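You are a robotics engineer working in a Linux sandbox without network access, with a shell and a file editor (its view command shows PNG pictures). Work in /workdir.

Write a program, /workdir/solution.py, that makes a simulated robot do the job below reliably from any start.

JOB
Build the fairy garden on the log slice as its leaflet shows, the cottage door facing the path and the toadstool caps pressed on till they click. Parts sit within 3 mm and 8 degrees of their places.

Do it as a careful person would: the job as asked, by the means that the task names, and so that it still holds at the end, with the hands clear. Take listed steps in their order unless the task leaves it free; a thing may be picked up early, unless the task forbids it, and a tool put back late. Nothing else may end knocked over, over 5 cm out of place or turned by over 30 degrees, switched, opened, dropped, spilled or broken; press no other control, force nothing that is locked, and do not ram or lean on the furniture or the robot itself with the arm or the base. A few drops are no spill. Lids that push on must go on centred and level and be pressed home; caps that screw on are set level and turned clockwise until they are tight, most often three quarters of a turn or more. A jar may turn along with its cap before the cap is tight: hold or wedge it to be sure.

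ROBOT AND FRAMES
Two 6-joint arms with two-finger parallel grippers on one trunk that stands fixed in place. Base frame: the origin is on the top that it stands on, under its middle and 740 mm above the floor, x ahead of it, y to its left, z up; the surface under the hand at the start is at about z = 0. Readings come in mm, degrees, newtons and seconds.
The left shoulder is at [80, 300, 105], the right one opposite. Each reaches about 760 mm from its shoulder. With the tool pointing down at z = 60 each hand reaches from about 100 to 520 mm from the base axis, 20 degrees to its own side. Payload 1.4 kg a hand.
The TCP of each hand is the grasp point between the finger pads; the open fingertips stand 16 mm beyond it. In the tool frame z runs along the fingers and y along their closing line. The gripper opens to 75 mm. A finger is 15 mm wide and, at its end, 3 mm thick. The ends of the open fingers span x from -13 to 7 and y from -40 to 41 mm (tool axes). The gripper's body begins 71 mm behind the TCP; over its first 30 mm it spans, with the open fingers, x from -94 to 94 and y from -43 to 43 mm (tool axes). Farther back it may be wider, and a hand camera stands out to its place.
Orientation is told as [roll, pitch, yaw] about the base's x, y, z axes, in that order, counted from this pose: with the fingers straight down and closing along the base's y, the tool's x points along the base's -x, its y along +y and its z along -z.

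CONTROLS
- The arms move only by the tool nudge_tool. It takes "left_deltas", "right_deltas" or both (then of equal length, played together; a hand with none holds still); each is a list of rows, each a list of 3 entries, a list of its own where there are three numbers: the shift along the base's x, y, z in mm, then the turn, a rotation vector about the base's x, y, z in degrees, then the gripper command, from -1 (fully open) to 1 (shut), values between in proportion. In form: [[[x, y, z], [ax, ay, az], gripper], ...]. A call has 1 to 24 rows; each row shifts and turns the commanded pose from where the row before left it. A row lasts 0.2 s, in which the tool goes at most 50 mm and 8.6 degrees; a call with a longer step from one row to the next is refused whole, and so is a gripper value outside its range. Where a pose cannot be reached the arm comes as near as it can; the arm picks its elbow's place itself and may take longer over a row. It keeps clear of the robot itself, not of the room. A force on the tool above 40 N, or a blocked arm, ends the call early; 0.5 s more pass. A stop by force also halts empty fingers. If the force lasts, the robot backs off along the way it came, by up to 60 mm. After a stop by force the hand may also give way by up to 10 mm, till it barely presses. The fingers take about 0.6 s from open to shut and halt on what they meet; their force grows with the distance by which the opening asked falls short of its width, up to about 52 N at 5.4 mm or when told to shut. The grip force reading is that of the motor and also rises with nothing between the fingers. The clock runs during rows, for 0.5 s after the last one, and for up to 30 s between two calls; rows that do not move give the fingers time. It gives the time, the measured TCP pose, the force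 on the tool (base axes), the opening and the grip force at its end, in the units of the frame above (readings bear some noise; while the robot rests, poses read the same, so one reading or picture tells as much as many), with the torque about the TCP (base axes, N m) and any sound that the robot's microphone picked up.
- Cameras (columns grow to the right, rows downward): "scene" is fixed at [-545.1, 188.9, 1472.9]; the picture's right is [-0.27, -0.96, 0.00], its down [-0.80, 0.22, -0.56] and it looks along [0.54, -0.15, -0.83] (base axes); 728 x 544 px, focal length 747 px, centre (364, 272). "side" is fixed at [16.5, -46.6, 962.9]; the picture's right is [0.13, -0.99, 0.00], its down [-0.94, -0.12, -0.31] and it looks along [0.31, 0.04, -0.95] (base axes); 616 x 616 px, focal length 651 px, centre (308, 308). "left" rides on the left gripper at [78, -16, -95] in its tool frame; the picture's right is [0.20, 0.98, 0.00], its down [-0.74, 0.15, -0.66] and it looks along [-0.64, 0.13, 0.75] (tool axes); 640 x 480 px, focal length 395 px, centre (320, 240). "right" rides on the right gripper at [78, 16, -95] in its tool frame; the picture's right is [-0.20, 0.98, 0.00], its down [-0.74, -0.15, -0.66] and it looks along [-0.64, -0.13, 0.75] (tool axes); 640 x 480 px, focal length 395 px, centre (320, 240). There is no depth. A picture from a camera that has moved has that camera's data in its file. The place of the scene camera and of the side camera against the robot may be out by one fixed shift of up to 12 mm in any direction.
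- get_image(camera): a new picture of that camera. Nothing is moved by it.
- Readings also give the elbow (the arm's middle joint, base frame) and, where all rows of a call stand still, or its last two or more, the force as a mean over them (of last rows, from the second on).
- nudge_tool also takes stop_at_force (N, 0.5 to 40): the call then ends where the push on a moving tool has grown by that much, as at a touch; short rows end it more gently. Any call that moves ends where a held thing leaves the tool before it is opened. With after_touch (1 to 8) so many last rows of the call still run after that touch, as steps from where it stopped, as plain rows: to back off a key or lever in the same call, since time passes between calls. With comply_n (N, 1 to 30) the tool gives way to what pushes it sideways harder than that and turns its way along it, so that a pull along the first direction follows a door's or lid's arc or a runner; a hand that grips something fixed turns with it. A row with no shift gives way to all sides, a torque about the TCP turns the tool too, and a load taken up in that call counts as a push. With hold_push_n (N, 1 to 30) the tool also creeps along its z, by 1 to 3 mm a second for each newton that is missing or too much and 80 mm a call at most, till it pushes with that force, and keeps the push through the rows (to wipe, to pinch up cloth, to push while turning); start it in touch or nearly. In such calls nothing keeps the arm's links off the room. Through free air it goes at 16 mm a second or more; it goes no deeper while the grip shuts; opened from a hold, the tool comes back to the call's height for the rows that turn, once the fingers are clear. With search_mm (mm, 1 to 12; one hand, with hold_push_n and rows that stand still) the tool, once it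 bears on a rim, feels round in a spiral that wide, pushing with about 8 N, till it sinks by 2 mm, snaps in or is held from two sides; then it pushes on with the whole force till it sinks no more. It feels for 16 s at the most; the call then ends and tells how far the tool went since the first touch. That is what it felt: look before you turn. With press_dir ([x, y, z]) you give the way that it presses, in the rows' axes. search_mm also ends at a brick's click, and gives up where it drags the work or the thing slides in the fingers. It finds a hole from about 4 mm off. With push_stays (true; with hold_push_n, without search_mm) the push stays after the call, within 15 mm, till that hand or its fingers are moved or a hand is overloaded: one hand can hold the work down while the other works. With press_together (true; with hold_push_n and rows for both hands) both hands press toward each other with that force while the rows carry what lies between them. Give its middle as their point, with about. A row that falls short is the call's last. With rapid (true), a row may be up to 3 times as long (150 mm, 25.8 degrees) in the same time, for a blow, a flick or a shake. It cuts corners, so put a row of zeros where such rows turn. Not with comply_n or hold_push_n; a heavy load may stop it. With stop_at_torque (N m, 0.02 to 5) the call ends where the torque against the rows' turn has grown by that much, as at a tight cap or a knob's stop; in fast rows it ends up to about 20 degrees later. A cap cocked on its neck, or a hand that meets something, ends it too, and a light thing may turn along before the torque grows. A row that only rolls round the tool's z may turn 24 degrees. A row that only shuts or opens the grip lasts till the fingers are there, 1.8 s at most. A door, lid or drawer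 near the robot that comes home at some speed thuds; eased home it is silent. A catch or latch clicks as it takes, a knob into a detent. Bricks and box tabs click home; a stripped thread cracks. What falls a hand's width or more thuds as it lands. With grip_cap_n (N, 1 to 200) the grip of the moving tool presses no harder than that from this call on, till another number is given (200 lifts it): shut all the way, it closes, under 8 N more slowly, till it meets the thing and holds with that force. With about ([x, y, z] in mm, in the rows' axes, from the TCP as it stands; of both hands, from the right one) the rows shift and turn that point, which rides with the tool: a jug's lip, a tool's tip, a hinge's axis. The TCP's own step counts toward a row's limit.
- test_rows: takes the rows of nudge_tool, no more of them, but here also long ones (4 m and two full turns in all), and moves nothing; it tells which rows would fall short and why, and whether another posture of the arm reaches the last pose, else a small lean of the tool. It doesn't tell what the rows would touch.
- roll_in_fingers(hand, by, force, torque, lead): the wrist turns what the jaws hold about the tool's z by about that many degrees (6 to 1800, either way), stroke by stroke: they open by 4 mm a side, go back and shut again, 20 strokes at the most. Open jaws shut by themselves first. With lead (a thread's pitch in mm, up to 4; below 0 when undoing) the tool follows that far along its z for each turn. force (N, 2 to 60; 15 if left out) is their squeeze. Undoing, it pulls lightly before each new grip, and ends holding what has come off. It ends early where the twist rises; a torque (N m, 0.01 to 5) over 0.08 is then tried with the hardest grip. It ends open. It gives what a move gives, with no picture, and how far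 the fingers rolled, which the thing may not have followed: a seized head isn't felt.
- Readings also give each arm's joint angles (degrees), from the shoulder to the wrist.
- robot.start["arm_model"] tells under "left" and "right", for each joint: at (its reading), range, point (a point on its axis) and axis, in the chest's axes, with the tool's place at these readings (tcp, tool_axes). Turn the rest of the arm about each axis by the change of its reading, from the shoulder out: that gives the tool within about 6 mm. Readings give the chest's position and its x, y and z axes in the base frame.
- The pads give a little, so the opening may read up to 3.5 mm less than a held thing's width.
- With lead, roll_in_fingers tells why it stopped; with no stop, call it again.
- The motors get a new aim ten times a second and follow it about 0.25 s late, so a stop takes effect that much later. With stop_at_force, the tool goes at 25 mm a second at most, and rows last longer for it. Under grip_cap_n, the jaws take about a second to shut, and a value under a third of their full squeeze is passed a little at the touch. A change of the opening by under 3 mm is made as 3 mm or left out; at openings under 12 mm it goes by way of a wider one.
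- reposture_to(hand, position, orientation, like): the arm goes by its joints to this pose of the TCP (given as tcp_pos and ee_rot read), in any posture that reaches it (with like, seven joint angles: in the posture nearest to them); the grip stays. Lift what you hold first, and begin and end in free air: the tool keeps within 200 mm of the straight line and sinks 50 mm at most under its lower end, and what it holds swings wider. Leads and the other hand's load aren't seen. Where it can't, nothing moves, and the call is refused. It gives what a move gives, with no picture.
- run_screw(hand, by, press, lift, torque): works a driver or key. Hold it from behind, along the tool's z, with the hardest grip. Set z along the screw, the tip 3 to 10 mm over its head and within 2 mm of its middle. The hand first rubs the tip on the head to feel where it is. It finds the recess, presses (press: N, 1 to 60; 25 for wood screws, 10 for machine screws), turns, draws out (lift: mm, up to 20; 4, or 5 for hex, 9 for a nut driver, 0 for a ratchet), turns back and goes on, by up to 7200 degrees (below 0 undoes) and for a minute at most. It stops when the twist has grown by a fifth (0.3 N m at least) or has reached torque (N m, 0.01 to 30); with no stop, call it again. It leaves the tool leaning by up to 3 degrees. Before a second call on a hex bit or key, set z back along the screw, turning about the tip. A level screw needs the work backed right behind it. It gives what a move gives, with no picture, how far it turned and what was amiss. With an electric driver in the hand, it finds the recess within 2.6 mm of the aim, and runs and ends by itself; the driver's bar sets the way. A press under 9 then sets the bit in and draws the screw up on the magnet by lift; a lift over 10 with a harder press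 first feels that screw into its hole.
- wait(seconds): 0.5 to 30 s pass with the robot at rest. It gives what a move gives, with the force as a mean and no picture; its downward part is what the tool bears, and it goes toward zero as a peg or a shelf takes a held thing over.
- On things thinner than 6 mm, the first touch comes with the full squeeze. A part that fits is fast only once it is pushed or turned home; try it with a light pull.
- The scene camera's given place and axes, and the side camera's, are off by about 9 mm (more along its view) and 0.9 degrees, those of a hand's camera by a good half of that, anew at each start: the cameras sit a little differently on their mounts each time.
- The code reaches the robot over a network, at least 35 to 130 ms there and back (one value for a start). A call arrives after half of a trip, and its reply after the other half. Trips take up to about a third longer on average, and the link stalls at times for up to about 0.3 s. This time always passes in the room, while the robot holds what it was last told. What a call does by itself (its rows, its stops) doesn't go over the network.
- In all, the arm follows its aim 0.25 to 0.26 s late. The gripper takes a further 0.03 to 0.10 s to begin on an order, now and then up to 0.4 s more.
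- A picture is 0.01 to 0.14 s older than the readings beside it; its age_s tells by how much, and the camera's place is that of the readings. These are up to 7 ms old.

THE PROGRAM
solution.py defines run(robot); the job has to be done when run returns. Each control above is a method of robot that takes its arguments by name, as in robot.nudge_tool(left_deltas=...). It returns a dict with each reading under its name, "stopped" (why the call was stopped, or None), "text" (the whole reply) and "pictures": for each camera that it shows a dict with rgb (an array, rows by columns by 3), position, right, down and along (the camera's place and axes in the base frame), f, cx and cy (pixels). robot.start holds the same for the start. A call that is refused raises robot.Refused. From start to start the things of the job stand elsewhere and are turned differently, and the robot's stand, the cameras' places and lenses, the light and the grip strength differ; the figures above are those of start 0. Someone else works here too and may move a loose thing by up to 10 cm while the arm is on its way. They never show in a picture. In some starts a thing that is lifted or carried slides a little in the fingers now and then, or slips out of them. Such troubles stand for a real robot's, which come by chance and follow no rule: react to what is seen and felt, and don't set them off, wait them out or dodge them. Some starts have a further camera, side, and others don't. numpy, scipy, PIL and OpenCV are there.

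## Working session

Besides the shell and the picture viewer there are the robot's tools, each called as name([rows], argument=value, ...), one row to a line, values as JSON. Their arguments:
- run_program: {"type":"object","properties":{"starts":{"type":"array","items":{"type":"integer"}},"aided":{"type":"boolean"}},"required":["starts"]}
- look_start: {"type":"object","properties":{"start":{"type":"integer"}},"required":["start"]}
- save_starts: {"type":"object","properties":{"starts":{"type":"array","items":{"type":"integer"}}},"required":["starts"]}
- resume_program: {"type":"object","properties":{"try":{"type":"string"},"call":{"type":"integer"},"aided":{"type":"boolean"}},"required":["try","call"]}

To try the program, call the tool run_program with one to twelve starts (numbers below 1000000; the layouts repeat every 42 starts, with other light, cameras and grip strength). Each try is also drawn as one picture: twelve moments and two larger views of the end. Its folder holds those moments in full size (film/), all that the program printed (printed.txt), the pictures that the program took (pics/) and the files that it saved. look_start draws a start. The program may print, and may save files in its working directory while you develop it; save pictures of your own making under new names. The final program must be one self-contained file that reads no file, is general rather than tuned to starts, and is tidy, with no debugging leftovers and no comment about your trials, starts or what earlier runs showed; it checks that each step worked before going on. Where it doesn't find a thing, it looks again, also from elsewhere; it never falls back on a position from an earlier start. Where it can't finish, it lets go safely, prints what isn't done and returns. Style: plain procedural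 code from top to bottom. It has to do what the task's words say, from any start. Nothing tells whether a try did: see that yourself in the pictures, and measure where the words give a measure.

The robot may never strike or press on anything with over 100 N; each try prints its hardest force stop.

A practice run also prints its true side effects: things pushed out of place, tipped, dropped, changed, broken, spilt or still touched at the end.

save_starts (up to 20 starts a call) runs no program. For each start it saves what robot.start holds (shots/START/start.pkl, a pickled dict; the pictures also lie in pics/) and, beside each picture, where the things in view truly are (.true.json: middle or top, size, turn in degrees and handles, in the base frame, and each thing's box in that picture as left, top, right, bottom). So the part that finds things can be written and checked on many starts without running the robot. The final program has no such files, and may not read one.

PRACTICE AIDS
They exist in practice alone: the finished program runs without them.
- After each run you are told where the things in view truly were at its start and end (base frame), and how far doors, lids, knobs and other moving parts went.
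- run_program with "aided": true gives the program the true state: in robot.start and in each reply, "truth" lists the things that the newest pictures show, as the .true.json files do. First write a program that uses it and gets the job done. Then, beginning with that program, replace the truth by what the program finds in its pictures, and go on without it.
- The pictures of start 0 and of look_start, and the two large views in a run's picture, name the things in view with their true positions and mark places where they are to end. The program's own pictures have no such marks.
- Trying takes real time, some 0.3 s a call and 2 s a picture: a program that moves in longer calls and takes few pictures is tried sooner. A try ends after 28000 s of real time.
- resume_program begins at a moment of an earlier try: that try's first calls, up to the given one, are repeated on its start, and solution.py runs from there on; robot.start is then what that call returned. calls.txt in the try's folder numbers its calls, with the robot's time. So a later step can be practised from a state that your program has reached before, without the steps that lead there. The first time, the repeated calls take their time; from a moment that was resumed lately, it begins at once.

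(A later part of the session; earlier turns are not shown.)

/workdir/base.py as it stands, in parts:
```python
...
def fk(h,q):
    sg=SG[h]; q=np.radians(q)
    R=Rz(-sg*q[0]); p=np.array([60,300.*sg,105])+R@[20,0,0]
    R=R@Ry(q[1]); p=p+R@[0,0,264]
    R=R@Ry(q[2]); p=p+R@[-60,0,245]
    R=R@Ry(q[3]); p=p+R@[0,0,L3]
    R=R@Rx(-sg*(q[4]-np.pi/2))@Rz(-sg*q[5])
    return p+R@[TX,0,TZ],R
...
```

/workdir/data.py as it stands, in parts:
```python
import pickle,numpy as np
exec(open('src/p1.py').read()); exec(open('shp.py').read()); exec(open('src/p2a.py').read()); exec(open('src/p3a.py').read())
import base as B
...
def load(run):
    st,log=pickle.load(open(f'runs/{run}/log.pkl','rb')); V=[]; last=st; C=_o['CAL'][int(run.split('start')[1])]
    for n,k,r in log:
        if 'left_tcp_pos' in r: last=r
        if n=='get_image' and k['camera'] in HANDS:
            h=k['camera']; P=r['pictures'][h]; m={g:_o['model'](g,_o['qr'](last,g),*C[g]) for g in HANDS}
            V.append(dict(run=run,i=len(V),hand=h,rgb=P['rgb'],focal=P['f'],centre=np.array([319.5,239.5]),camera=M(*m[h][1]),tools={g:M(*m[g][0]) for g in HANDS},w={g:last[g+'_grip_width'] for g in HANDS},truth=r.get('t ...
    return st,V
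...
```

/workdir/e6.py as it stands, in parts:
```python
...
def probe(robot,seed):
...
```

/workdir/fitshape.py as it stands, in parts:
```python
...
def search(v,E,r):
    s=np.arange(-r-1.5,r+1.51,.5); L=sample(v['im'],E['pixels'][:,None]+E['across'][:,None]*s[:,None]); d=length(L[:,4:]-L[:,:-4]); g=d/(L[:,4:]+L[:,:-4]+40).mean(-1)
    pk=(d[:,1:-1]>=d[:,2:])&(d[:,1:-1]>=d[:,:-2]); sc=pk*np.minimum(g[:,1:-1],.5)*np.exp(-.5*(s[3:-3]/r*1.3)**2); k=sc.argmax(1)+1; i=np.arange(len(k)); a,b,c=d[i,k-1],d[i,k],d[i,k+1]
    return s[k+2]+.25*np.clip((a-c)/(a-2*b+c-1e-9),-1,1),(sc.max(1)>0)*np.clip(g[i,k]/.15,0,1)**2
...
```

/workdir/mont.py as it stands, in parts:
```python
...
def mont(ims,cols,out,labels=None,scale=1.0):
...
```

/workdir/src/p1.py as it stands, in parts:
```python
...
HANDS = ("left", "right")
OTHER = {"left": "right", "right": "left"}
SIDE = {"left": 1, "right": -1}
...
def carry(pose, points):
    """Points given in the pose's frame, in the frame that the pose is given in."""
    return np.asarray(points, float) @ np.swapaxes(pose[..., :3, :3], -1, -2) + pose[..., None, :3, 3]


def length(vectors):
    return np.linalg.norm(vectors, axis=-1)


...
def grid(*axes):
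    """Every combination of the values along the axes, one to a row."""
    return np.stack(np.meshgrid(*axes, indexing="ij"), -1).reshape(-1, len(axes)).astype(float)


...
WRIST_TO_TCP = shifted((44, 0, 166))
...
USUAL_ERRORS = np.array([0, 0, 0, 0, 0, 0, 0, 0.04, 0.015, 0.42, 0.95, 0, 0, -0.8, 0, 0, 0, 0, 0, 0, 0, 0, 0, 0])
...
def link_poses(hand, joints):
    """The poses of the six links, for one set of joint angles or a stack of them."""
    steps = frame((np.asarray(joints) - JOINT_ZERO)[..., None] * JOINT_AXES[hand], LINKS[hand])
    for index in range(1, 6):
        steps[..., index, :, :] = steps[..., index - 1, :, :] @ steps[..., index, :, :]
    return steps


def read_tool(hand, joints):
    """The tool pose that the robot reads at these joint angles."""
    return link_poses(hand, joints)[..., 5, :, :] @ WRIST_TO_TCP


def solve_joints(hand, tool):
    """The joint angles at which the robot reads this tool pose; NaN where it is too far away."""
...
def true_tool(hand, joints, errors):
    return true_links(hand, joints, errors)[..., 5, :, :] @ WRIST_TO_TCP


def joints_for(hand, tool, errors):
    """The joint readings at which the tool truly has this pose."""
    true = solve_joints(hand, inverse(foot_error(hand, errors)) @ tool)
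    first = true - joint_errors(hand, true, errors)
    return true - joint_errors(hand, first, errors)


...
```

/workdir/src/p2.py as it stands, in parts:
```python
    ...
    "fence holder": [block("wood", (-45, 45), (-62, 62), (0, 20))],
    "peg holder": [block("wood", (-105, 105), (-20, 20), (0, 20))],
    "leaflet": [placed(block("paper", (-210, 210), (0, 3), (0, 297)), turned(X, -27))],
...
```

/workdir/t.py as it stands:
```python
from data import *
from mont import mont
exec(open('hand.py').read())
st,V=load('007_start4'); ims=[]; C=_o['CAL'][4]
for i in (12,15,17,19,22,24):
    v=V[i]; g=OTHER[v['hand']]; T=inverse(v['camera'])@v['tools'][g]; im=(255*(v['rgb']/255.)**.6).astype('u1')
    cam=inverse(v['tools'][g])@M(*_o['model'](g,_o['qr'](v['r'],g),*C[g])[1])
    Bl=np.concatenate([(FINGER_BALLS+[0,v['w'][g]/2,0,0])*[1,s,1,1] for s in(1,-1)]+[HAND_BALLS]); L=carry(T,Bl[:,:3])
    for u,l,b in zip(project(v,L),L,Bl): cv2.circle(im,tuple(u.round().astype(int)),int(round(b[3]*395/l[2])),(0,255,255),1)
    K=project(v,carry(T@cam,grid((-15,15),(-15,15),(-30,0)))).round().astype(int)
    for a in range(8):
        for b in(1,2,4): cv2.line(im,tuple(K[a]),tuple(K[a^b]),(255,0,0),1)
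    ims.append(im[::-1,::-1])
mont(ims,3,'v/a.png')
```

```bash
cd /workdir; sed -i '1s/.*/from data import *; from data import _o/' t.py; python t.py; cat base.py; cat off.py; cat tr.py; cat mont.py; cat fing2.py; cat e6.py
```

```text
import numpy as np, pickle, time
from scipy.spatial.transform import Rotation as Rot
R0=np.diag([-1.,1.,-1.])
def ee2R(e): return Rot.from_euler('xyz',e,degrees=True).as_matrix()@R0
def R2ee(R): return Rot.from_matrix(R@R0.T).as_euler('xyz',degrees=True)
def rv(v): return Rot.from_rotvec(np.radians(v)).as_matrix()
def vr(R): return np.degrees(Rot.from_matrix(R).as_rotvec())
class S: pass
G=S(); G.log=[]; 
def init(robot):
    G.robot=robot; G.last=robot.start; G.grip={'left':-1.,'right':-1.}
def pose(h): return np.array(G.last[h+'_tcp_pos']),ee2R(G.last[h+'_ee_rot'])
def call(name,**kw):
    r=getattr(G.robot,name)(**kw)
    if 'left_tcp_pos' in r: G.last=r
    G.log.append((name,kw,r))
    return r
def rel(h,dp,dr=(0,0,0),grip=None,step=30,rstep=7,still=0,**kw):
    if grip is not None: G.grip[h]=grip
    dp=np.array(dp,float);dr=np.array(dr,float)
    n=max(1,int(np.ceil(max(np.linalg.norm(dp)/step,np.linalg.norm(dr)/rstep))))
    rows=[[list(dp/n),list(dr/n),G.grip[h]]]*n+[[[0,0,0],[0,0,0],G.grip[h]]]*still
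    while rows:
        r=call('nudge_tool',**{h+'_deltas':rows[:24]},**kw); rows=rows[24:]
        if r['stopped']: print('STOP',r['stopped']); break
    return r
def goto(h,p,R,**kw):
    p0,Rc=pose(h)
    return rel(h,np.array(p)-p0,vr(R@Rc.T),**kw)
def show(h,tag=''):
    r=G.last
    say(tag,r['time_s'],r[h+'_tcp_pos'],r[h+'_ee_rot'],'F',r[h+'_contact_force'],'w',r[h+'_grip_width'],r[h+'_gripper_force'],'q',r[h+'_joint angles'],r['stopped'])
def snap(c): return call('get_image',camera=c)
def save(): pickle.dump((G.robot.start,G.log),open('log.pkl','wb'))
LO=np.array([-148,-88,2,-88,2,-118.]);HI=np.array([173,118,175,88,178,118.])
SG={'left':1,'right':-1}
def Rx(a): c,s=np.cos(a),np.sin(a); return np.array([[1,0,0],[0,c,-s],[0,s,c]])
def Ry(a): c,s=np.cos(a),np.sin(a); return np.array([[c,0,s],[0,1,0],[-s,0,c]])
def Rz(a): c,s=np.cos(a),np.sin(a); return np.array([[c,-s,0],[s,c,0],[0,0,1]])
L3=74.5;TX=44.;TZ=166.
def fk(h,q):
    sg=SG[h]; q=np.radians(q)
    R=Rz(-sg*q[0]); p=np.array([60,300.*sg,105])+R@[20,0,0]
    R=R@Ry(q[1]); p=p+R@[0,0,264]
    R=R@Ry(q[2]); p=p+R@[-60,0,245]
    R=R@Ry(q[3]); p=p+R@[0,0,L3]
    R=R@Rx(-sg*(q[4]-np.pi/2))@Rz(-sg*q[5])
    return p+R@[TX,0,TZ],R
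def ik(h,p,R):
    sg=SG[h]
    W=np.array(p)-R@[TX,0,TZ]-[60,300*sg,105]
    az=np.arctan2(W[1],W[0]); r=np.hypot(W[0],W[1])-20
    M=Rz(-az)@R; z=M[:,2]
    th=np.arctan2(z[0],z[2])%(2*np.pi); b=-np.arcsin(np.clip(z[1],-1,1))
    N=Rx(-b)@Ry(-th)@M; g=np.arctan2(N[1,0],N[0,0])
    u,v=r-L3*np.sin(th),W[2]-L3*np.cos(th)
    l2=np.hypot(60,245); c=(u*u+v*v-264**2-l2**2)/(2*264*l2)
    if abs(c)>1: return None
    e=np.arccos(c); q2=np.arctan2(u,v)-np.arctan2(l2*np.sin(e),264+l2*c); q3=e+np.arctan2(60,245)
    return np.degrees([-sg*az,q2,q3,th-q2-q3,np.pi/2-sg*b,-sg*g])
def ok(h,p,R,m=2):
    q=ik(h,p,R); return q is not None and (q>LO+m).all() and (q<HI-m).all()
def qof(r,h): q=r[h+'_joint angles']; return np.array(q[:2]+q[3:])
def jgoto(h,p,R,grip=None,still=1):
    if grip is not None: G.grip[h]=grip
    q0=ik(h,*pose(h)); q1=ik(h,p,R)
    pc,Rc=pose(h); rows=[]
    n=int(max(np.abs(q1-q0).max()/5,np.linalg.norm(p-pc)/25,np.linalg.norm(vr(R@Rc.T))/6))+1
    for t in np.arange(1,n+1)/n:
        a,A=fk(h,q0+(q1-q0)*t); rows.append([list(a-pc),list(vr(A@Rc.T)),G.grip[h]]); pc,Rc=a,A
    rows+=[[[0,0,0],[0,0,0],G.grip[h]]]*still
    while rows:
        r=call('nudge_tool',**{h+'_deltas':rows[:24]}); rows=rows[24:]
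        if r['stopped']: print('STOP',r['stopped']); break
    G.log[-1][1]['target']=(p,R)
def say(*a):
    with open('say.txt','a') as f: print(*a,file=f)
def tool(az,lean=0,roll=0,side=0): return rv([0,0,az])@rv([side,-lean,0])@rv([0,0,roll])@R0
def azim(h,p): return np.degrees(np.arctan2(p[1]-300*SG[h],p[0]-60))
def chain(h,q):
    sg=SG[h]; q=np.radians(q); A=[];O=[]
    p=np.array([60,300.*sg,105]); A.append(np.array([0,0,-sg*1.]));O.append(p)
    R=Rz(-sg*q[0]); p=p+R@[20,0,0]; A.append(R[:,1]);O.append(p)
    R=R@Ry(q[1]); p=p+R@[0,0,264]; A.append(R[:,1]);O.append(p)
    R=R@Ry(q[2]); p=p+R@[-60,0,245]; A.append(R[:,1]);O.append(p)
    R=R@Ry(q[3]); p=p+R@[0,0,L3]; A.append(-sg*R[:,0]);O.append(p)
    R=R@Rx(-sg*(q[4]-np.pi/2)); A.append(-sg*R[:,2]);O.append(p)
    R=R@Rz(-sg*q[5])
    return np.array(A),np.array(O),p+R@[TX,0,TZ],R
def grav(A,O,p,R):
    M=[(1,(O[1]+O[2])/2,1.2),(2,(O[2]+O[3])/2,1.0),(3,(O[3]+O[4])/2,.45),(4,O[4]+30*R[:,2],.4),(5,p+R@[-35,0,-85],.7)]
    return np.array([sum(A[j]@np.cross(c-O[j],[0,0,-9.81*m]) for k,c,m in M if k>=j)/1000 for j in range(6)])
def model(h,q,y,HE):
    g=grav(*chain(h,q))
    p,R=fk(h,q+y[:6]+y[12:18]*g)
    B=rv(y[18:21]); b=np.array([60,300*SG[h],0]); p=B@(p-b)+b+y[21:24]; R=B@R
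    return (R,p),(R@rv(y[6:9])@HE[0],p+R@(HE[1]+y[9:12]))
def qr(r,h): return ik(h,np.array(r[h+'_tcp_pos']),ee2R(r[h+'_ee_rot']))
CAL={4:{'left':(np.array([0.1744, 0.2391, 0.5007, -3.1101, 0.2302, -0.6414, -0.0127, -0.2339, 0.6082, -4.2048, -3.3012, 0.1294, 0.0, 0.0357, 0.0163, 0.2305, 1.1213, 0.0, 0.2067, -1.2557, -0.0436, -6.4334, -0.437, 0.5052]),(np.array([[0.20327, -0.738159, -0.643275], [0.979122, 0.153992, 0.132689], [0.001114, -0.656816, 0.75405]]),np.array([78.457, -16.859, -94.28]))),'right':(np.array([0.3236, -0.608, -0.1685, 0.5742, 1.6026, -2.8004, -0.3813, 0.0534, -0.0735, -2.6205, 4.9403, 1.5336, 0.0, 0.0346, 0.0156, 0.4342, 0.8027, 0.0003, -0.2742, -0.1641, 0.0809, 3.6129, 3.6574, -1.9954]),(np.array([[-0.202677, -0.739454, -0.641973], [0.979246, -0.153043, -0.132874], [5e-06, -0.65558, 0.755126]]),np.array([77.074, 14.88, -95.956])))},6:{'left':(np.array([0.0749, 0.4768, -0.3128, 1.851, -0.5869, 3.8783, 0.1041, -0.2743, 0.1101, 1.7011, -0.033, -5.5455, -0.0, 0.0388, 0.0104, 0.4691, 1.2586, -0.0, 0.0951, -1.283, -0.0188, 10.0694, 4.1789, -3.8484]),(np.array([[0.20231, -0.738214, -0.643514], [0.979322, 0.152466, 0.132979], [-5.3e-05, -0.65711, 0.753794]]),np.array([78.403, -16.897, -94.212]))),'right':(np.array([0.1455, -0.4079, 0.2015, 0.022, 1.1713, 2.4216, -0.0766, 0.0149, -0.1831, -2.2303, -4.3349, 4.326, 0.0, 0.0434, 0.0144, 0.5379, 0.6435, 0.0004, -0.4459, -0.7079, 0.0363, 2.7062, 0.0406, -1.7027]),(np.array([[-0.203307, -0.738799, -0.642528], [0.979115, -0.152863, -0.134043], [0.000812, -0.656361, 0.754447]]),np.array([77.259, 14.844, -96.044])))}}

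def tp(h):
    R,p=model(h,qr(G.last,h),*G.cal[h])[0]; return p,R
def inv(h,p,R):
    a,A=np.array(p,float),R
    for i in range(5):
        q=ik(h,a,A)
        if q is None: return a,A
        Rt,pt=model(h,q,*G.cal[h])[0]; a=a+p-pt; A=R@Rt.T@A
    return a,A
def tgo(h,p,R,grip=None): jgoto(h,*inv(h,p,R),grip=grip)
def lin(h,p,R,tol=.5,n=5,**kw):
    a,A=inv(h,p,R)
    for i in range(n):
        r=goto(h,a,A,**kw)
        if r['stopped'] or np.linalg.norm(pose(h)[0]-a)<tol: break
    say('lin',i,(tp(h)[0]-p).round(1),vr(tp(h)[1]@R.T).round(1),r[h+'_contact_force'],r['stopped'])
def grip(h,w,**kw): return rel(h,[0,0,0],grip=1-w/37.5,still=2,**kw)
def best(h,p,yaws,lean):
    o=[]
    for y in yaws:
        R=tool(y,lean); a,A=inv(h,np.array(p)+[0,0,45],R)
        if ok(h,a,A) and ok(h,*inv(h,np.array(p),R)): o.append((abs(ik(h,a,A)[5]),y))
    return tool(min(o)[1],lean)
import json,glob,numpy as np
def things(s):
    D={}
    for f in sorted(glob.glob(f'shots/{s}/pics/*.true.json')):
        for t in json.load(open(f))['things']: D[(t['name'],tuple(t['centre']))]=t
    return list(D.values())
import sys,pickle,numpy as np,cv2
def mont(ims,cols,out,labels=None,scale=1.0):
    h=max(i.shape[0] for i in ims);w=max(i.shape[1] for i in ims)
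    rows=(len(ims)+cols-1)//cols
    M=np.zeros((rows*h,cols*w,3),np.uint8)
    for k,i in enumerate(ims):
        i=np.ascontiguousarray(i).copy()
        if i.ndim==2: i=np.dstack([i]*3)
        if labels: cv2.putText(i,str(labels[k]),(4,18),0,0.6,(255,0,255),2)
        M[k//cols*h:k//cols*h+i.shape[0],k%cols*w:k%cols*w+i.shape[1]]=i
    if scale!=1: M=cv2.resize(M,None,fx=scale,fy=scale,interpolation=cv2.INTER_AREA if scale<1 else cv2.INTER_CUBIC)
    cv2.imwrite(out,M[...,::-1])
if __name__=='__main__':
    cam=sys.argv[1]; ss=[int(x) for x in sys.argv[2].split(',')]
    mont([pickle.load(open(f'shots/{s}/start.pkl','rb'))['pictures'][cam]['rgb'] for s in ss],3,'v/m_%s.png'%cam,ss)
from cal5 import *
import cv2
from mont import mont
C=pickle.load(open('cal5.pkl','rb'))[4]
st,V=views('007_start4')
P0=np.array([[12,18,-45],[8,4.5,-8],[4,1.7,15.5],[4,0,16],[-5,0,16],[-18,0,-3],[-36,0,-23],[-60,0,-44.]])
IM=[]
for h,idx in (('left',range(0,4)),('right',range(6,10))):
    for i in idx: IM.append(dict(g=(4,h),rgb=V[i]['P']['rgb'],w=V[i]['r'][h+'_grip_width']))
for s in range(60):
    if s==4: continue
    st=pickle.load(open(f'shots/{s}/start.pkl','rb'))
    for h in SG: IM.append(dict(g=(s,h),rgb=st['pictures'][h]['rgb'],w=st[h+'_grip_width']))
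def cam(h,x): HE=C[h][1]; return rv(x[:3])@HE[0],HE[1]+x[3:]
SEG=np.array([0]*8+[1]*5+[2]*1+[3]*2+[4]*5+[5]*4+[6]*4); 
TT=np.concatenate([(np.arange(n)+.5)/n*.8+.1 for n in np.bincount(SEG)])
def pts(P,w):
    A=P[SEG]+(P[SEG+1]-P[SEG])*TT[:,None]+[0,w/2,0]; D=P[SEG+1]-P[SEG]
    return np.r_[A,A*[1,-1,1]],np.r_[D,-D*[1,-1,1]]
def pn(P,w,R,t):
    A,D=pts(P,w); u=proj(R,t,A); d=proj(R,t,A+D*.01)-u; d/=np.linalg.norm(d,axis=1)[:,None]
    vis=np.r_[(SEG<3)|(w/2>t[1]+6),(SEG<3)|(-w/2<t[1]-6)]
    return u,np.c_[-d[:,1],d[:,0]],vis
def samp(im,u): return cv2.remap(im,u[...,0].astype('f'),u[...,1].astype('f'),cv2.INTER_LINEAR,borderMode=cv2.BORDER_REPLICATE)
def search(im,u,n,r):
    s=np.arange(-r-2,r+2.01,.5); L=samp(im,u[:,None]+n[:,None]*s[:,None]); g=(L[:,4:]-L[:,:-4]).max(-1); g=g/(L[:,:-4].max(-1)+40)
    k=g[:,1:-1].argmax(1)+1; i=np.arange(len(u)); a,b,c=g[i,k-1],g[i,k],g[i,k+1]
    g2=(L[:,4:]-L[:,:-4]).mean(-1); lo=np.clip(k-3,1,g2.shape[1]-8); k=lo+g2[i[:,None],lo[:,None]+np.arange(7)].argmax(1); a,b2,c=g2[i,k-1],g2[i,k],g2[i,k+1]
    return s[k+2]+.25*np.clip((a-c)/(a-2*b2+c-1e-9),-2,2),b>0.12
X={}
P=P0.copy()
for m in IM:
    m['im']=cv2.GaussianBlur(m['rgb'].astype('f'),(0,0),.7); h=m['g'][1]
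    if m['g'] in X: continue
    c=m['im']; mk=((c.max(-1)-c.min(-1)<0.2*c.max(-1)+3)&(c.max(-1)<110)).astype('f'); mk=cv2.GaussianBlur(mk,(0,0),2)
    best=(-9,0)
    for x in np.mgrid[-10:11:2,-10:11:2,-10:11:2].reshape(3,-1).T:
        x=np.r_[0,0,0,x]; u,n,vis=pn(P,m['w'],*cam(h,x)); sc=(samp(mk,(u-6*n)[None])-samp(mk,(u+6*n)[None])).mean()
        if sc>best[0]: best=(sc,x*1.)
    X[m['g']]=best[1]; m['sc']=best[0]
print(np.percentile([m['sc'] for m in IM if 'sc' in m],[0,10,50]))
keys=list(X); sig=np.array([.35]*3+[3.]*3)
def one(m,P,x):
    u,n,vis=pn(P,m['w'],*cam(m['g'][1],x)); return ((u-m['e'])*m['n']).sum(1)*m['ok']
for it,r in enumerate((10,8,6,4,3,3,2,2)):
    for m in IM:
        u,n,vis=pn(P,m['w'],*cam(m['g'][1],X[m['g']])); s,ok_=search(m['im'],u,n,r); m['e']=u+n*s[:,None]; m['n']=n; m['ok']=ok_&vis&(u>3).all(1)&(u<[636,476]).all(1)
    for k in range(3):
        N=24+6*len(keys); Hs=np.zeros((N,N)); b=np.zeros(N); E=[]
        for m in IM:
            x=X[m['g']]; e=one(m,P,x); j=24+6*keys.index(m['g']); idx=np.r_[0:24,j:j+6]
            J=np.array([(one(m,P+d[:24].reshape(8,3),x+d[24:])-e)/.01 for d in np.eye(30)*.01]).T
            w=1/(1+(e/(r/5))**2)/.3**2*(5 if m['g'][0]==4 else 1); Hs[np.ix_(idx,idx)]+=(J.T*w)@J; b[idx]+=(J.T*w)@e; E+=list(e[m['ok']])
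        pr=np.r_[np.full(24,1/2.**2),np.tile(1/sig**2,len(keys))]; z=np.r_[(P-P0).ravel(),np.concatenate([X[k] for k in keys])]
        d=-np.linalg.solve(Hs+np.diag(pr),b+pr*z); P+=d[:24].reshape(8,3)
        for i,k in enumerate(keys): X[k]=X[k]+d[24+6*i:30+6*i]
    print(r,np.percentile(np.abs(E),[50,80,95]).round(2),flush=True)
print(P.round(2).tolist())
for h in SG:
    A=np.array([X[k] for k in keys if k[1]==h]); print(h,A.mean(0).round(2),A.std(0).round(2),'s4',X[(4,h)].round(2),'s6',X[(6,h)].round(2))
pickle.dump((P,X),open('fing2.pkl','wb'))
ims=[]
for m in [IM[i] for i in (0,2,7,10,11,21)]:
    im=cv2.resize(m['rgb'],None,fx=1,fy=1); u,n,vis=pn(P,m['w'],*cam(m['g'][1],X[m['g']]))
    for a in u[vis]: cv2.circle(im,tuple(a.round().astype(int)),1,(255,0,0),-1)
    ims.append(im[130:])
mont(ims,3,'v/a.png',scale=.9)
def tgt(S,xy,z,yaw): 
    Rs=Rz(np.radians(S[2])); return np.array([S[0],S[1],0])+Rs@[xy[0],xy[1],z],Rs@Rz(np.radians(yaw))
def extra(r): return [l for l in r['text'].split('\n') if not l.startswith(('left_','right_','chest','time_s','left joints','right joints'))]
def probe(robot,seed):
    rng=np.random.default_rng(seed); D=[]; t0=time.time()
    for k in range(260):
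        h=('left','right')[k%2]
        while True:
            m=k%3
            if m==0: a=rng.uniform(-150,100)*SG[h]; r=rng.uniform(60,220); p=np.array([60+r*np.cos(np.radians(a)),300*SG[h]+r*np.sin(np.radians(a)),rng.uniform(15,200)])
            elif m==1: p=np.array([rng.uniform(-150,140),rng.uniform(-60,150)*SG[h],rng.uniform(15,200)])
            else: p=np.array([rng.uniform(-100,350),rng.uniform(-330,0)*SG[h],rng.uniform(15,250)])
            R=tool(azim(h,p),rng.uniform(-35,50),rng.uniform(-115,115),rng.uniform(-25,25))
            if ok(h,p,R): break
        pc,Rc=pose(h); q0=ik(h,pc,Rc); q1=ik(h,p,R); rows=[]; Q=[]
        for t in 1-(1-np.arange(1,25)/24)**1.6:
            q=q0+(q1-q0)*t; a,A=fk(h,q); rows.append([list(a-pc),list(vr(A@Rc.T)),-1]); pc,Rc=a,A; Q.append(q)
        try: r=robot.test_rows(**{h+'_deltas':rows})
        except robot.Refused as e: say(e); continue
        o='left' if h=='right' else 'right'
        D.append((h,np.array(Q),r['text'],qr(G.last,o)))
    say('probe time',time.time()-t0); pickle.dump(D,open('probe.pkl','wb'))
def run(robot):
    init(robot); T=robot.start['truth']; sl=[t for t in T if t['name']=='log slice'][0]['centre']
    n={332:6,351:4}.get(int(sl[0]))
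    if n is None:
        for h in SG: jgoto(h,*fk(h,[-10,-50,110,40,90,0]))
        return probe(robot,int(sl[0]))
    G.cal=CAL[n]
    home={h:(np.array([260,380*SG[h],200.]),ee2R([0,-15,0])) for h in SG}
    for h in SG: jgoto(h,*home[h])
    S={6:(332,40,-89.85),4:(351,27,-84.12)}[n]
    ST=[(-69.3,61),(-83.6,7.3),(77.3,52.5)]
    O=[(2.5,0),(0,-3),(-2.5,1.5),(0,0)]
    if n==6: jobs=[('left','toadstool stem',0,38,36,None,ST[1],38,None,-11,10,O),('left','toadstool cap',0,18,55,None,ST[1],74,None,-8,25,O[:1]),
      ('left','toadstool stem',1,38,36,None,ST[0],38,None,-11,10,O[3:]),('left','toadstool cap',1,18,55,None,ST[0],74,None,-8,25,O[3:]),
      ('left','toy lantern',0,80,36,None,(56.9,-5.1),38,None,-11,10,O[1:]),('right','picket fence',0,48,68,(90,270),(66.55,-58.15),38,(27.7,207.7),-11,10,O[1:])]
    else: jobs=[('right','fairy cottage',0,55,75,(0,90,180,270),(1.2,52.6),38,(0,),-8,10,O),
      ('right','cottage roof',0,29,75,(0,180),(1.2,52.6),90,(0,180),-6,10,O),
      ('left','chimney pot',0,31,40,None,(1.2,52.6),122,None,-10,10,O)]
    for h,name,k,z,w,yaws,xy,zt,yt,dz,fm,offs in jobs:
        t=[t for t in T if t['name']==name][k]; p=np.array(t['centre'][:2]+[z*1.]); foot=t['foot_top_z'][0]
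        opts=[]
        for lean in (10,0,-10,-20,20,28):
          for y in ([t['yaw']+y for y in yaws] if yaws else [azim(h,p)]):
            R=tool(y,lean)
            for y2 in (yt or [0]):
                P,Q=tgt(S,xy,zt+z-foot,y2)
                R2=Q@Rz(-np.radians(t['yaw']))@R if yaws else tool(azim(h,P),lean)
                L=[inv(h,*x) for x in ((p,R),(p+[0,0,45],R),(P+[0,0,15],R2),(P+[0,0,dz],R2))]
                if all(ok(h,*x) for x in L): opts.append((abs(lean-8)*5+sum(abs(ik(h,*x)[5]) for x in L)/4,R,P,R2,lean))
        if not opts: say('no way',name); continue
        _,R,P,R2,lean=min(opts,key=lambda o:o[0]); say('=====',name,k,lean,P)
        def high(p,R):
            for l in range(0,50,5):
                a=azim(h,p); A=rv(-l*np.array([-np.sin(np.radians(a)),np.cos(np.radians(a)),0]))@R
                if ok(h,*inv(h,np.r_[p[:2],215],A)): return np.r_[p[:2],215],A
        tgo(h,*high(p,R),grip=1-w/37.5); tgo(h,p+[0,0,45],R); snap(h); lin(h,p,R,step=10,n=3)
        grip(h,0); snap(h); lin(h,p+[0,0,45],R,n=1,step=10)
        tgo(h,*high(p,R)); tgo(h,*high(P,R2)); tgo(h,P+[0,0,14],R2)
        def rep(tag,r): say(tag,r['time_s'],(tp(h)[0]-P).round(1),vr(tp(h)[1]@R2.T).round(1),r[h+'_contact_force'],extra(r))
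        for i,o in enumerate(offs):
            lin(h,P+[*o,4],R2,step=10,tol=.5,n=4); snap(h)
            rep('touch',rel(h,[0,0,-18],step=2,stop_at_force=3))
            rep('search',call('nudge_tool',**{h+'_deltas':[[[0,0,0],[0,0,0],1]]*3},hold_push_n=fm,search_mm=5,press_dir=[0,0,-1]))
            snap(h)
            if 'cap' in name: rep('push',call('nudge_tool',**{h+'_deltas':[[[0,0,0],[0,0,0],1]]*12},hold_push_n=30,press_dir=[0,0,-1]))
            rep('still',rel(h,[0,0,0],still=3))
            if i<len(offs)-1: rep('up',rel(h,[0,0,22],step=4))
        for i in range(12):
            if G.last[h+'_contact_force'][2]<2: break
            rep('unload',rel(h,[0,0,min(10,G.last[h+'_contact_force'][2])]))
        rep('open',grip(h,min(w,G.last[h+'_grip_width']+14))); r=snap(h); lin(h,P+[0,0,15],R2,n=1,step=10); r=snap(h)
        say([(t['centre'],t['yaw'],t['tilt'],t['foot_top_z']) for t in r['truth'] if t['name'] in(name,'log slice')])
        tgo(h,*high(P,R2))
        if name in('cottage roof','toy lantern','picket fence','chimney pot'): jgoto(h,*home[h])
    for h in SG:
        for dx,dy in ((0,0),(40,-90),(40,90),(-40,0)):
            p=np.array([270+dx,40+dy+60*SG[h],240.]); A=tool(azim(h,p),35)
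            if ok(h,*inv(h,p,A)): tgo(h,p,A); snap(h)
        jgoto(h,*home[h])
    snap('side');snap('scene'); save()
```

View /workdir/v/a.png

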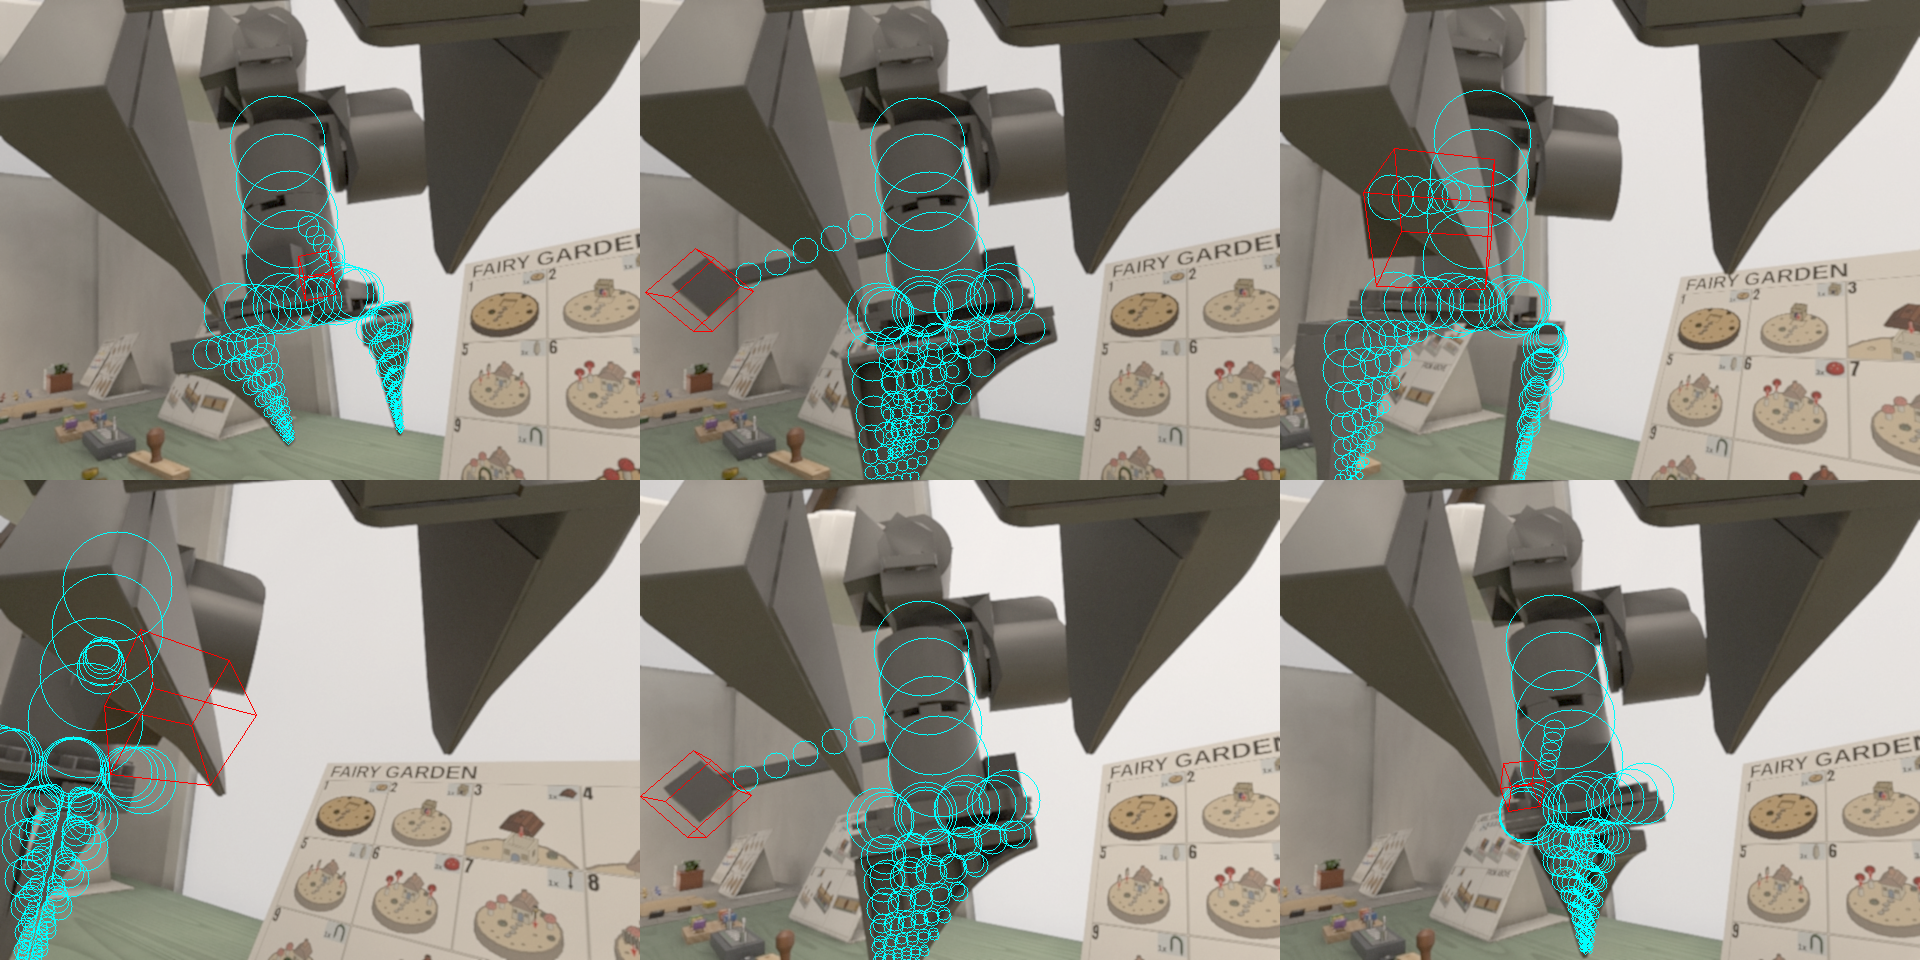

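```bash
cd /workdir; cat col1.py | head -40; sed -i 's/block("wood", (-105, 105), (-20, 20), (0, 20))/block("wood", (-105, 105), (-25, 25), (0, 20))/' src/p2.py
cat > t.py <<'E'
import pickle,re,collections
exec(open('src/p1.py').read()); import base as B
q=np.array([10,20,80,30,70,25.])
for h in HANDS:
    T=read_tool(h,q); p,R=B.fk(h,q); print(abs(T[:3,3]-p).max(),abs(T[:3,:3]-R).max(),solve_joints(h,T), true_tool(h,joints_for(h,T,USUAL_ERRORS),USUAL_ERRORS)[:3,3]-p)
C=collections.Counter()
for s in(5,7):
    D=pickle.load(open(f'runs/010_start{s}/probe.pkl','rb'))
    for h,Q,t,o in D:
        for m in set(re.findall(r'row \d+: ([^;)]*)',t)): C[re.sub(r'[\d.]+','N',m)]+=1
    print([d[2] for d in D if 'short' in d[2]][:2])
for k,v in C.most_common(): print(v,k)
E
python t.py; head -c 1500 survey.txt
```

```text
import pickle,json,numpy as np,cv2
def feats(rgb):
    L=np.log(cv2.GaussianBlur(rgb.astype('f'),(0,0),.6)+6)
    F=np.dstack([L[...,0]-L[...,1],L[...,2]-L[...,1],L.mean(-1)])
    g=(F[...,0]<-.06)&(F[...,0]>-.45)&(F[...,1]<-.06)&(F[...,1]>-.45)&(F[...,0]+F[...,1]<-.25)&(F[...,2]>3.6)
    return F,np.median(F[g],0) if g.sum()>2000 else None,g.mean()
if __name__=='__main__':
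  D={};TB=[]
  for s in range(60):
    st=pickle.load(open(f'shots/{s}/start.pkl','rb'))
    for c,P in st['pictures'].items():
        F,t,fr=feats(P['rgb'])
        if t is None or fr<.1: continue
        TB.append(t); F=F-t
        for th in json.load(open(f'shots/{s}/pics/000_{c}.true.json'))['things']:
            if 'box' not in th: continue
            l,tp,r,b=th['box']; X=F[tp:b+1,l:r+1].reshape(-1,3)
            if len(X)>150: D.setdefault(th['name'],[]).append(X[np.random.choice(len(X),300)])
  print(np.percentile(TB,[0,5,50,95,100],axis=0).round(2))
  ims=[]
  for n in ['toadstool stem','toadstool cap','chimney pot','cottage roof','fairy cottage','picket fence','rose arch','toy lantern','log slice','fairy garden leaflet']:
    X=np.concatenate(D[n]); col=[]
    for j,lo,hi in ((1,-1.2,.8),(2,-1.5,1.2)):
        H=np.histogram2d(X[:,j],X[:,0],(120,150),((lo,hi),(-.8,1.7)))[0]; H=np.log1p(H); im=cv2.applyColorMap((H/H.max()*255).astype('u1')[::-1],cv2.COLORMAP_INFERNO); im=cv2.resize(im,None,fx=2,fy=2,interpolation=0)
        for a in (-.5,0,.5,1,1.5): cv2.line(im,(int((a+.8)*120),0),(int((a+.8)*120),240),(90,90,90) if a else (0,200,0),1)
        for a in (-1,-.5,0,.5,1): y=int(240-(a-lo)/(hi-lo)*240); cv2.line(im,(0,y),(300,y),(90,90,90) if a else (0,200,0),1)
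        col.append(im)
    im=np.vstack(col); cv2.putText(im,n,(2,14),0,.5,(255,255,255),1); ims.append(im)
  cv2.imwrite('v/a.png',np.vstack([np.hstack(ims[:5]),np.hstack(ims[5:])]))
2.2652102416031994e-10 6.45705711121991e-13 [10. 20. 80. 30. 70. 25.] [-1.85531281e-04 -5.59608187e-05 -2.18536272e-04]
2.2652102416031994e-10 6.45705711121991e-13 [10. 20. 80. 30. 70. 25.] [-1.85531281e-04  5.59608187e-05 -2.18536272e-04]
["right hand would fall short: row 19, 20, 21, 22, 23, 24 (row 19: the arm would meet the robot's body; short by 13.0 mm and 4.0 degrees; no clear posture reaches the last pose from here)", "right hand would fall short: row 18, 19, 20, 21, 22, 23, 24 (row 18: the arm would meet the robot's body; short by 6.0 mm and 1.0 degrees; no clear posture reaches the last pose from here)"]
["left hand would fall short: row 22, 23, 24 (row 22: the arm would meet the robot's body; short by 13.0 mm and 2.0 degrees; no clear posture reaches the last pose from here; it does with the tool turned by [14.0, -5.0, 0.0] degrees about the base axes)", 'left hand would fall short: row 18, 19, 20, 21, 22, 23, 24 (row 18: the arm would meet the other arm; short by 18.0 mm and 1.0 degrees; no clear posture reaches the last pose from here)']
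212 the arm would meet the robot's body
20 the arm would meet the other arm
== 0 ['scene', 'right', 'left', 'side'] L [306.0, 297.4, 127.0] [-0.2, 0.9, 0.0] R [398.0, -297.2, 119.2] [0.2, 1.6, -0.3] sh [60.0, 300.0, -40.9] [60.0, -300.0, -40.9] [0.0, -0.1, 104.9]
    pot[233, 115, 17]/80; roof[607, -352, 19]/-43; cottage[476, -293, 30]/48; leaflet[529, 151, 133]/-49; holder[579, -211, 10]/-39; slice[363, -84, 23]/-56; fence[551, -245, 31]/-39; fence[579, -211, 31]/-39; arch[606, -177, 50]/-39; cap[120, -178, 10]/-88; cap[134, 118, 10]/97; cap[267, 181, 10]/80; stem[-10, -94, 24]/31; stem[165, 210, 24]/-149; stem[200, 42, 24]/-34; lantern[37, 93, 49]/-45
== 1 ['scene', 'right', 'left', 'side'] L [194.2, 526.5, 124.4] [0.7, 0.2, 0.0] R [307.5, -297.8, 180.2] [0.0, -28.6, 0.7] sh [60.0, 300.0, -40.9] [60.0, -300.0, -40.9] [0.1, 0.0, 104.9]
    pot[488, 224, 17]/34; roof[29, 148, 19]/-51; cottage[-7, -138, 30]/86; leaflet[472, -215, 133]/-136; holder[167, -117, 10]/-147; slice[304, 60, 23]/-140; fence[143, -80, 31]/-147; fence[167, -117, 31]/-147; arch[192, -154, 50]/-147; cap[260, 402, 10]/178; cap[389, 482, 10]/88; cap[557, 177, 10]/31; stem[252, 230, 24]/59; stem[524, 119, 24]/66; stem[524, 323, 24]/-64; lantern[476, 386, 49]/-137
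== 2 ['scene', 'right', 'left', 'side'] L [396.4, 296.8, 114.2] [-0.2, 1.5, 0.0] R [187.7, -627.1, 120.5] [-0.5, 0.0, -0.2] sh [60.0, 300.0, -40.9] [60.0, -300.0, -40.9] [0.0, -0.0, 105.1]
    pot[178, -246, 17]/164; roof[547, -495, 19]/-120; cottage[144, -455, 30]/-132; holder[343, -545, 10]/-95; bar[382, 390, 32]/-84; slic
```

```bash
cd /workdir; cat > src/p4.py <<'E'


# ---------------------------------------------------------------- the robot's bulk, as balls (x, y, z, radius)

FINGER_BALLS = np.concatenate([
    np.linspace((6.5 - front, front, z, front), (x + back, back, z, back), count) for z, x, front, back, count in (
        (14.3, -6, 1.7, 1.6, 4), (10.5, -10, 2, 1.8, 4), (6, -14, 2.4, 2, 5), (1, -19, 2.8, 2.2, 5),
        (-5, -24, 3.3, 2.5, 5), (-12, -31, 4, 3, 5), (-21, -40, 6, 4, 5), (-32, -52, 9, 5, 5),
        (-45, -67, 12, 7, 5), (-59, -94, 14, 9, 6))])
HAND_BALLS = np.concatenate([np.c_[grid((-80, -55, -32, -8), (-30, 0, 30), [-78]), np.full(12, 16)],
                             np.linspace((-44, 0, -105, 32), (-44, 0, -185, 32), 4)])
CAMERA_BALLS = np.array([(0, 0, -115, 10), (22, 4, -113, 10), (44, 8, -110, 10), (64, 12, -107, 10), (87, 18, -105, 25)])
LINK_BALLS = {0: np.linspace((0, 0, -85, 52), (15, 0, 0, 55), 3), 1: np.linspace((0, 0, 50, 45), (0, 0, 264, 48), 6),
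              2: np.linspace((-60, 0, 30, 38), (-60, 0, 245, 40), 6),
              3: np.array([(0, 0, 40, 36), (-45, 0, 74.5, 34), (-70, 0, 74.5, 38)])}
E
cat > t.py <<'E'
import pickle,re
exec(open('src/p1.py').read()); exec(open('src/p4.py').read())
def balls(h,q,w=75):
    L=link_poses(h,q); T=L[5]@WRIST_TO_TCP
    F=np.concatenate([(FINGER_BALLS+[0,w/2,0,0])*[1,s,1,1] for s in(1,-1)])
    return {**{f'L{k}':np.c_[carry(L[k],b[:,:3]),b[:,3]] for k,b in LINK_BALLS.items()},**{n:np.c_[carry(T,b[:,:3]),b[:,3]] for n,b in (('F',F),('H',HAND_BALLS),('C',CAMERA_BALLS*[1,-SIDE[h],1,1]))}}
def gap(a,b): return (length(a[:,None,:3]-b[None,:,:3])-a[:,None,3]-b[None,:,3]).min()
for s in(5,7):
  D=pickle.load(open(f'runs/010_start{s}/probe.pkl','rb')); R=[];OKs=[]
  for h,Q,t,o in D:
    m=re.search(r'row (\d+): ([^;)]*)',t); k=int(m[1])-1 if m else 24
    for i in range(min(k+1,24)):
        Bq=balls(h,Q[i]); O=np.concatenate(list(balls(OTHER[h],o).values())); own=np.r_[Bq['L0'],Bq['L1']]
        hand=np.concatenate([Bq[n] for n in('F','H','C','L3')]); al=np.concatenate([hand,Bq['L2']])
        mast=np.array([(0,0,25,50),(0,0,80,40.)])
        g=(gap(hand,own),gap(al,O),gap(al,mast))
        if i==k: R.append((*g,'other' in m[2],h,hand))
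        else: OKs.append(g)
  OKs=np.array(OKs); print('ok pct',np.percentile(OKs,[0,.1,1,3],axis=0).round(0).T)
  G=np.array([r[:3] for r in R]); 
  for j in range(3):
    sel=G.argmin(1)==j; print(j,sel.sum(),np.sort(G[sel,j]).round(0)[::max(1,sel.sum()//25)], G[sel,j].max().round() if sel.any() else '')
E
python t.py
```

```text
ok pct [[-23. -16.  -6.   4.]
 [-20.  -1.  33.  79.]
 [-16. -11.  14.  36.]]
0 36 [-26. -22. -22. -19. -19. -18. -18. -17. -16. -14. -14. -13. -11.  -9.
  -9.  -8.  -8.  -8.  -8.  -7.  -7.  -6.  -4.  -4.  -4.  -2.   0.   1.
   7.  10.  19.  32.  34.  34.  36.  78.] 78.0
1 17 [-23. -17. -11.  -8.  -7.  -5.  -4.  -4.  -4.  -2.  11.  13.  26.  32.
  38.  46.  63.] 63.0
2 60 [-22. -20. -19. -15. -12. -11.  -8.  -7.  -6.   2.   4.   6.  11.  17.
  24.  33.  38.  42.  43.  46.  48.  53.  58.  63.  69.  73.  76.  80.
  86.  90.] 96.0
ok pct [[-21. -17.  -5.   5.]
 [ -4.   6.  36.  71.]
 [-16.  -5.  11.  30.]]
0 31 [-27. -25. -25. -23. -23. -22. -20. -20. -19. -18. -16. -15. -13. -13.
 -11. -10. -10.  -9.  -7.  -6.  -5.  -5.  -4.  -2.  -2.   2.   4.   7.
   9.  12.  24.] 24.0
1 9 [-27. -19. -18. -11.  -9.  -7.   4.   6.  20.] 20.0
2 79 [-20. -15. -13. -11. -10.  -9.  -7.  -6.  -3.   0.   3.   5.   9.  16.
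  20.  26.  29.  33.  35.  38.  41.  48.  53.  67.  71.  76. 118.] 118.0
```

```bash
cd /workdir; python - <<'E'
import pickle,numpy as np
from mont import mont
ims=[];lab=[]
for s in (5,7,0,1,19,30):
    P=pickle.load(open(f'shots/{s}/start.pkl','rb'))['pictures']['scene']; ims.append(P['rgb']);lab.append(s)
mont(ims,3,'v/a.png',lab,.9)
E
```

```text
(no output)
```

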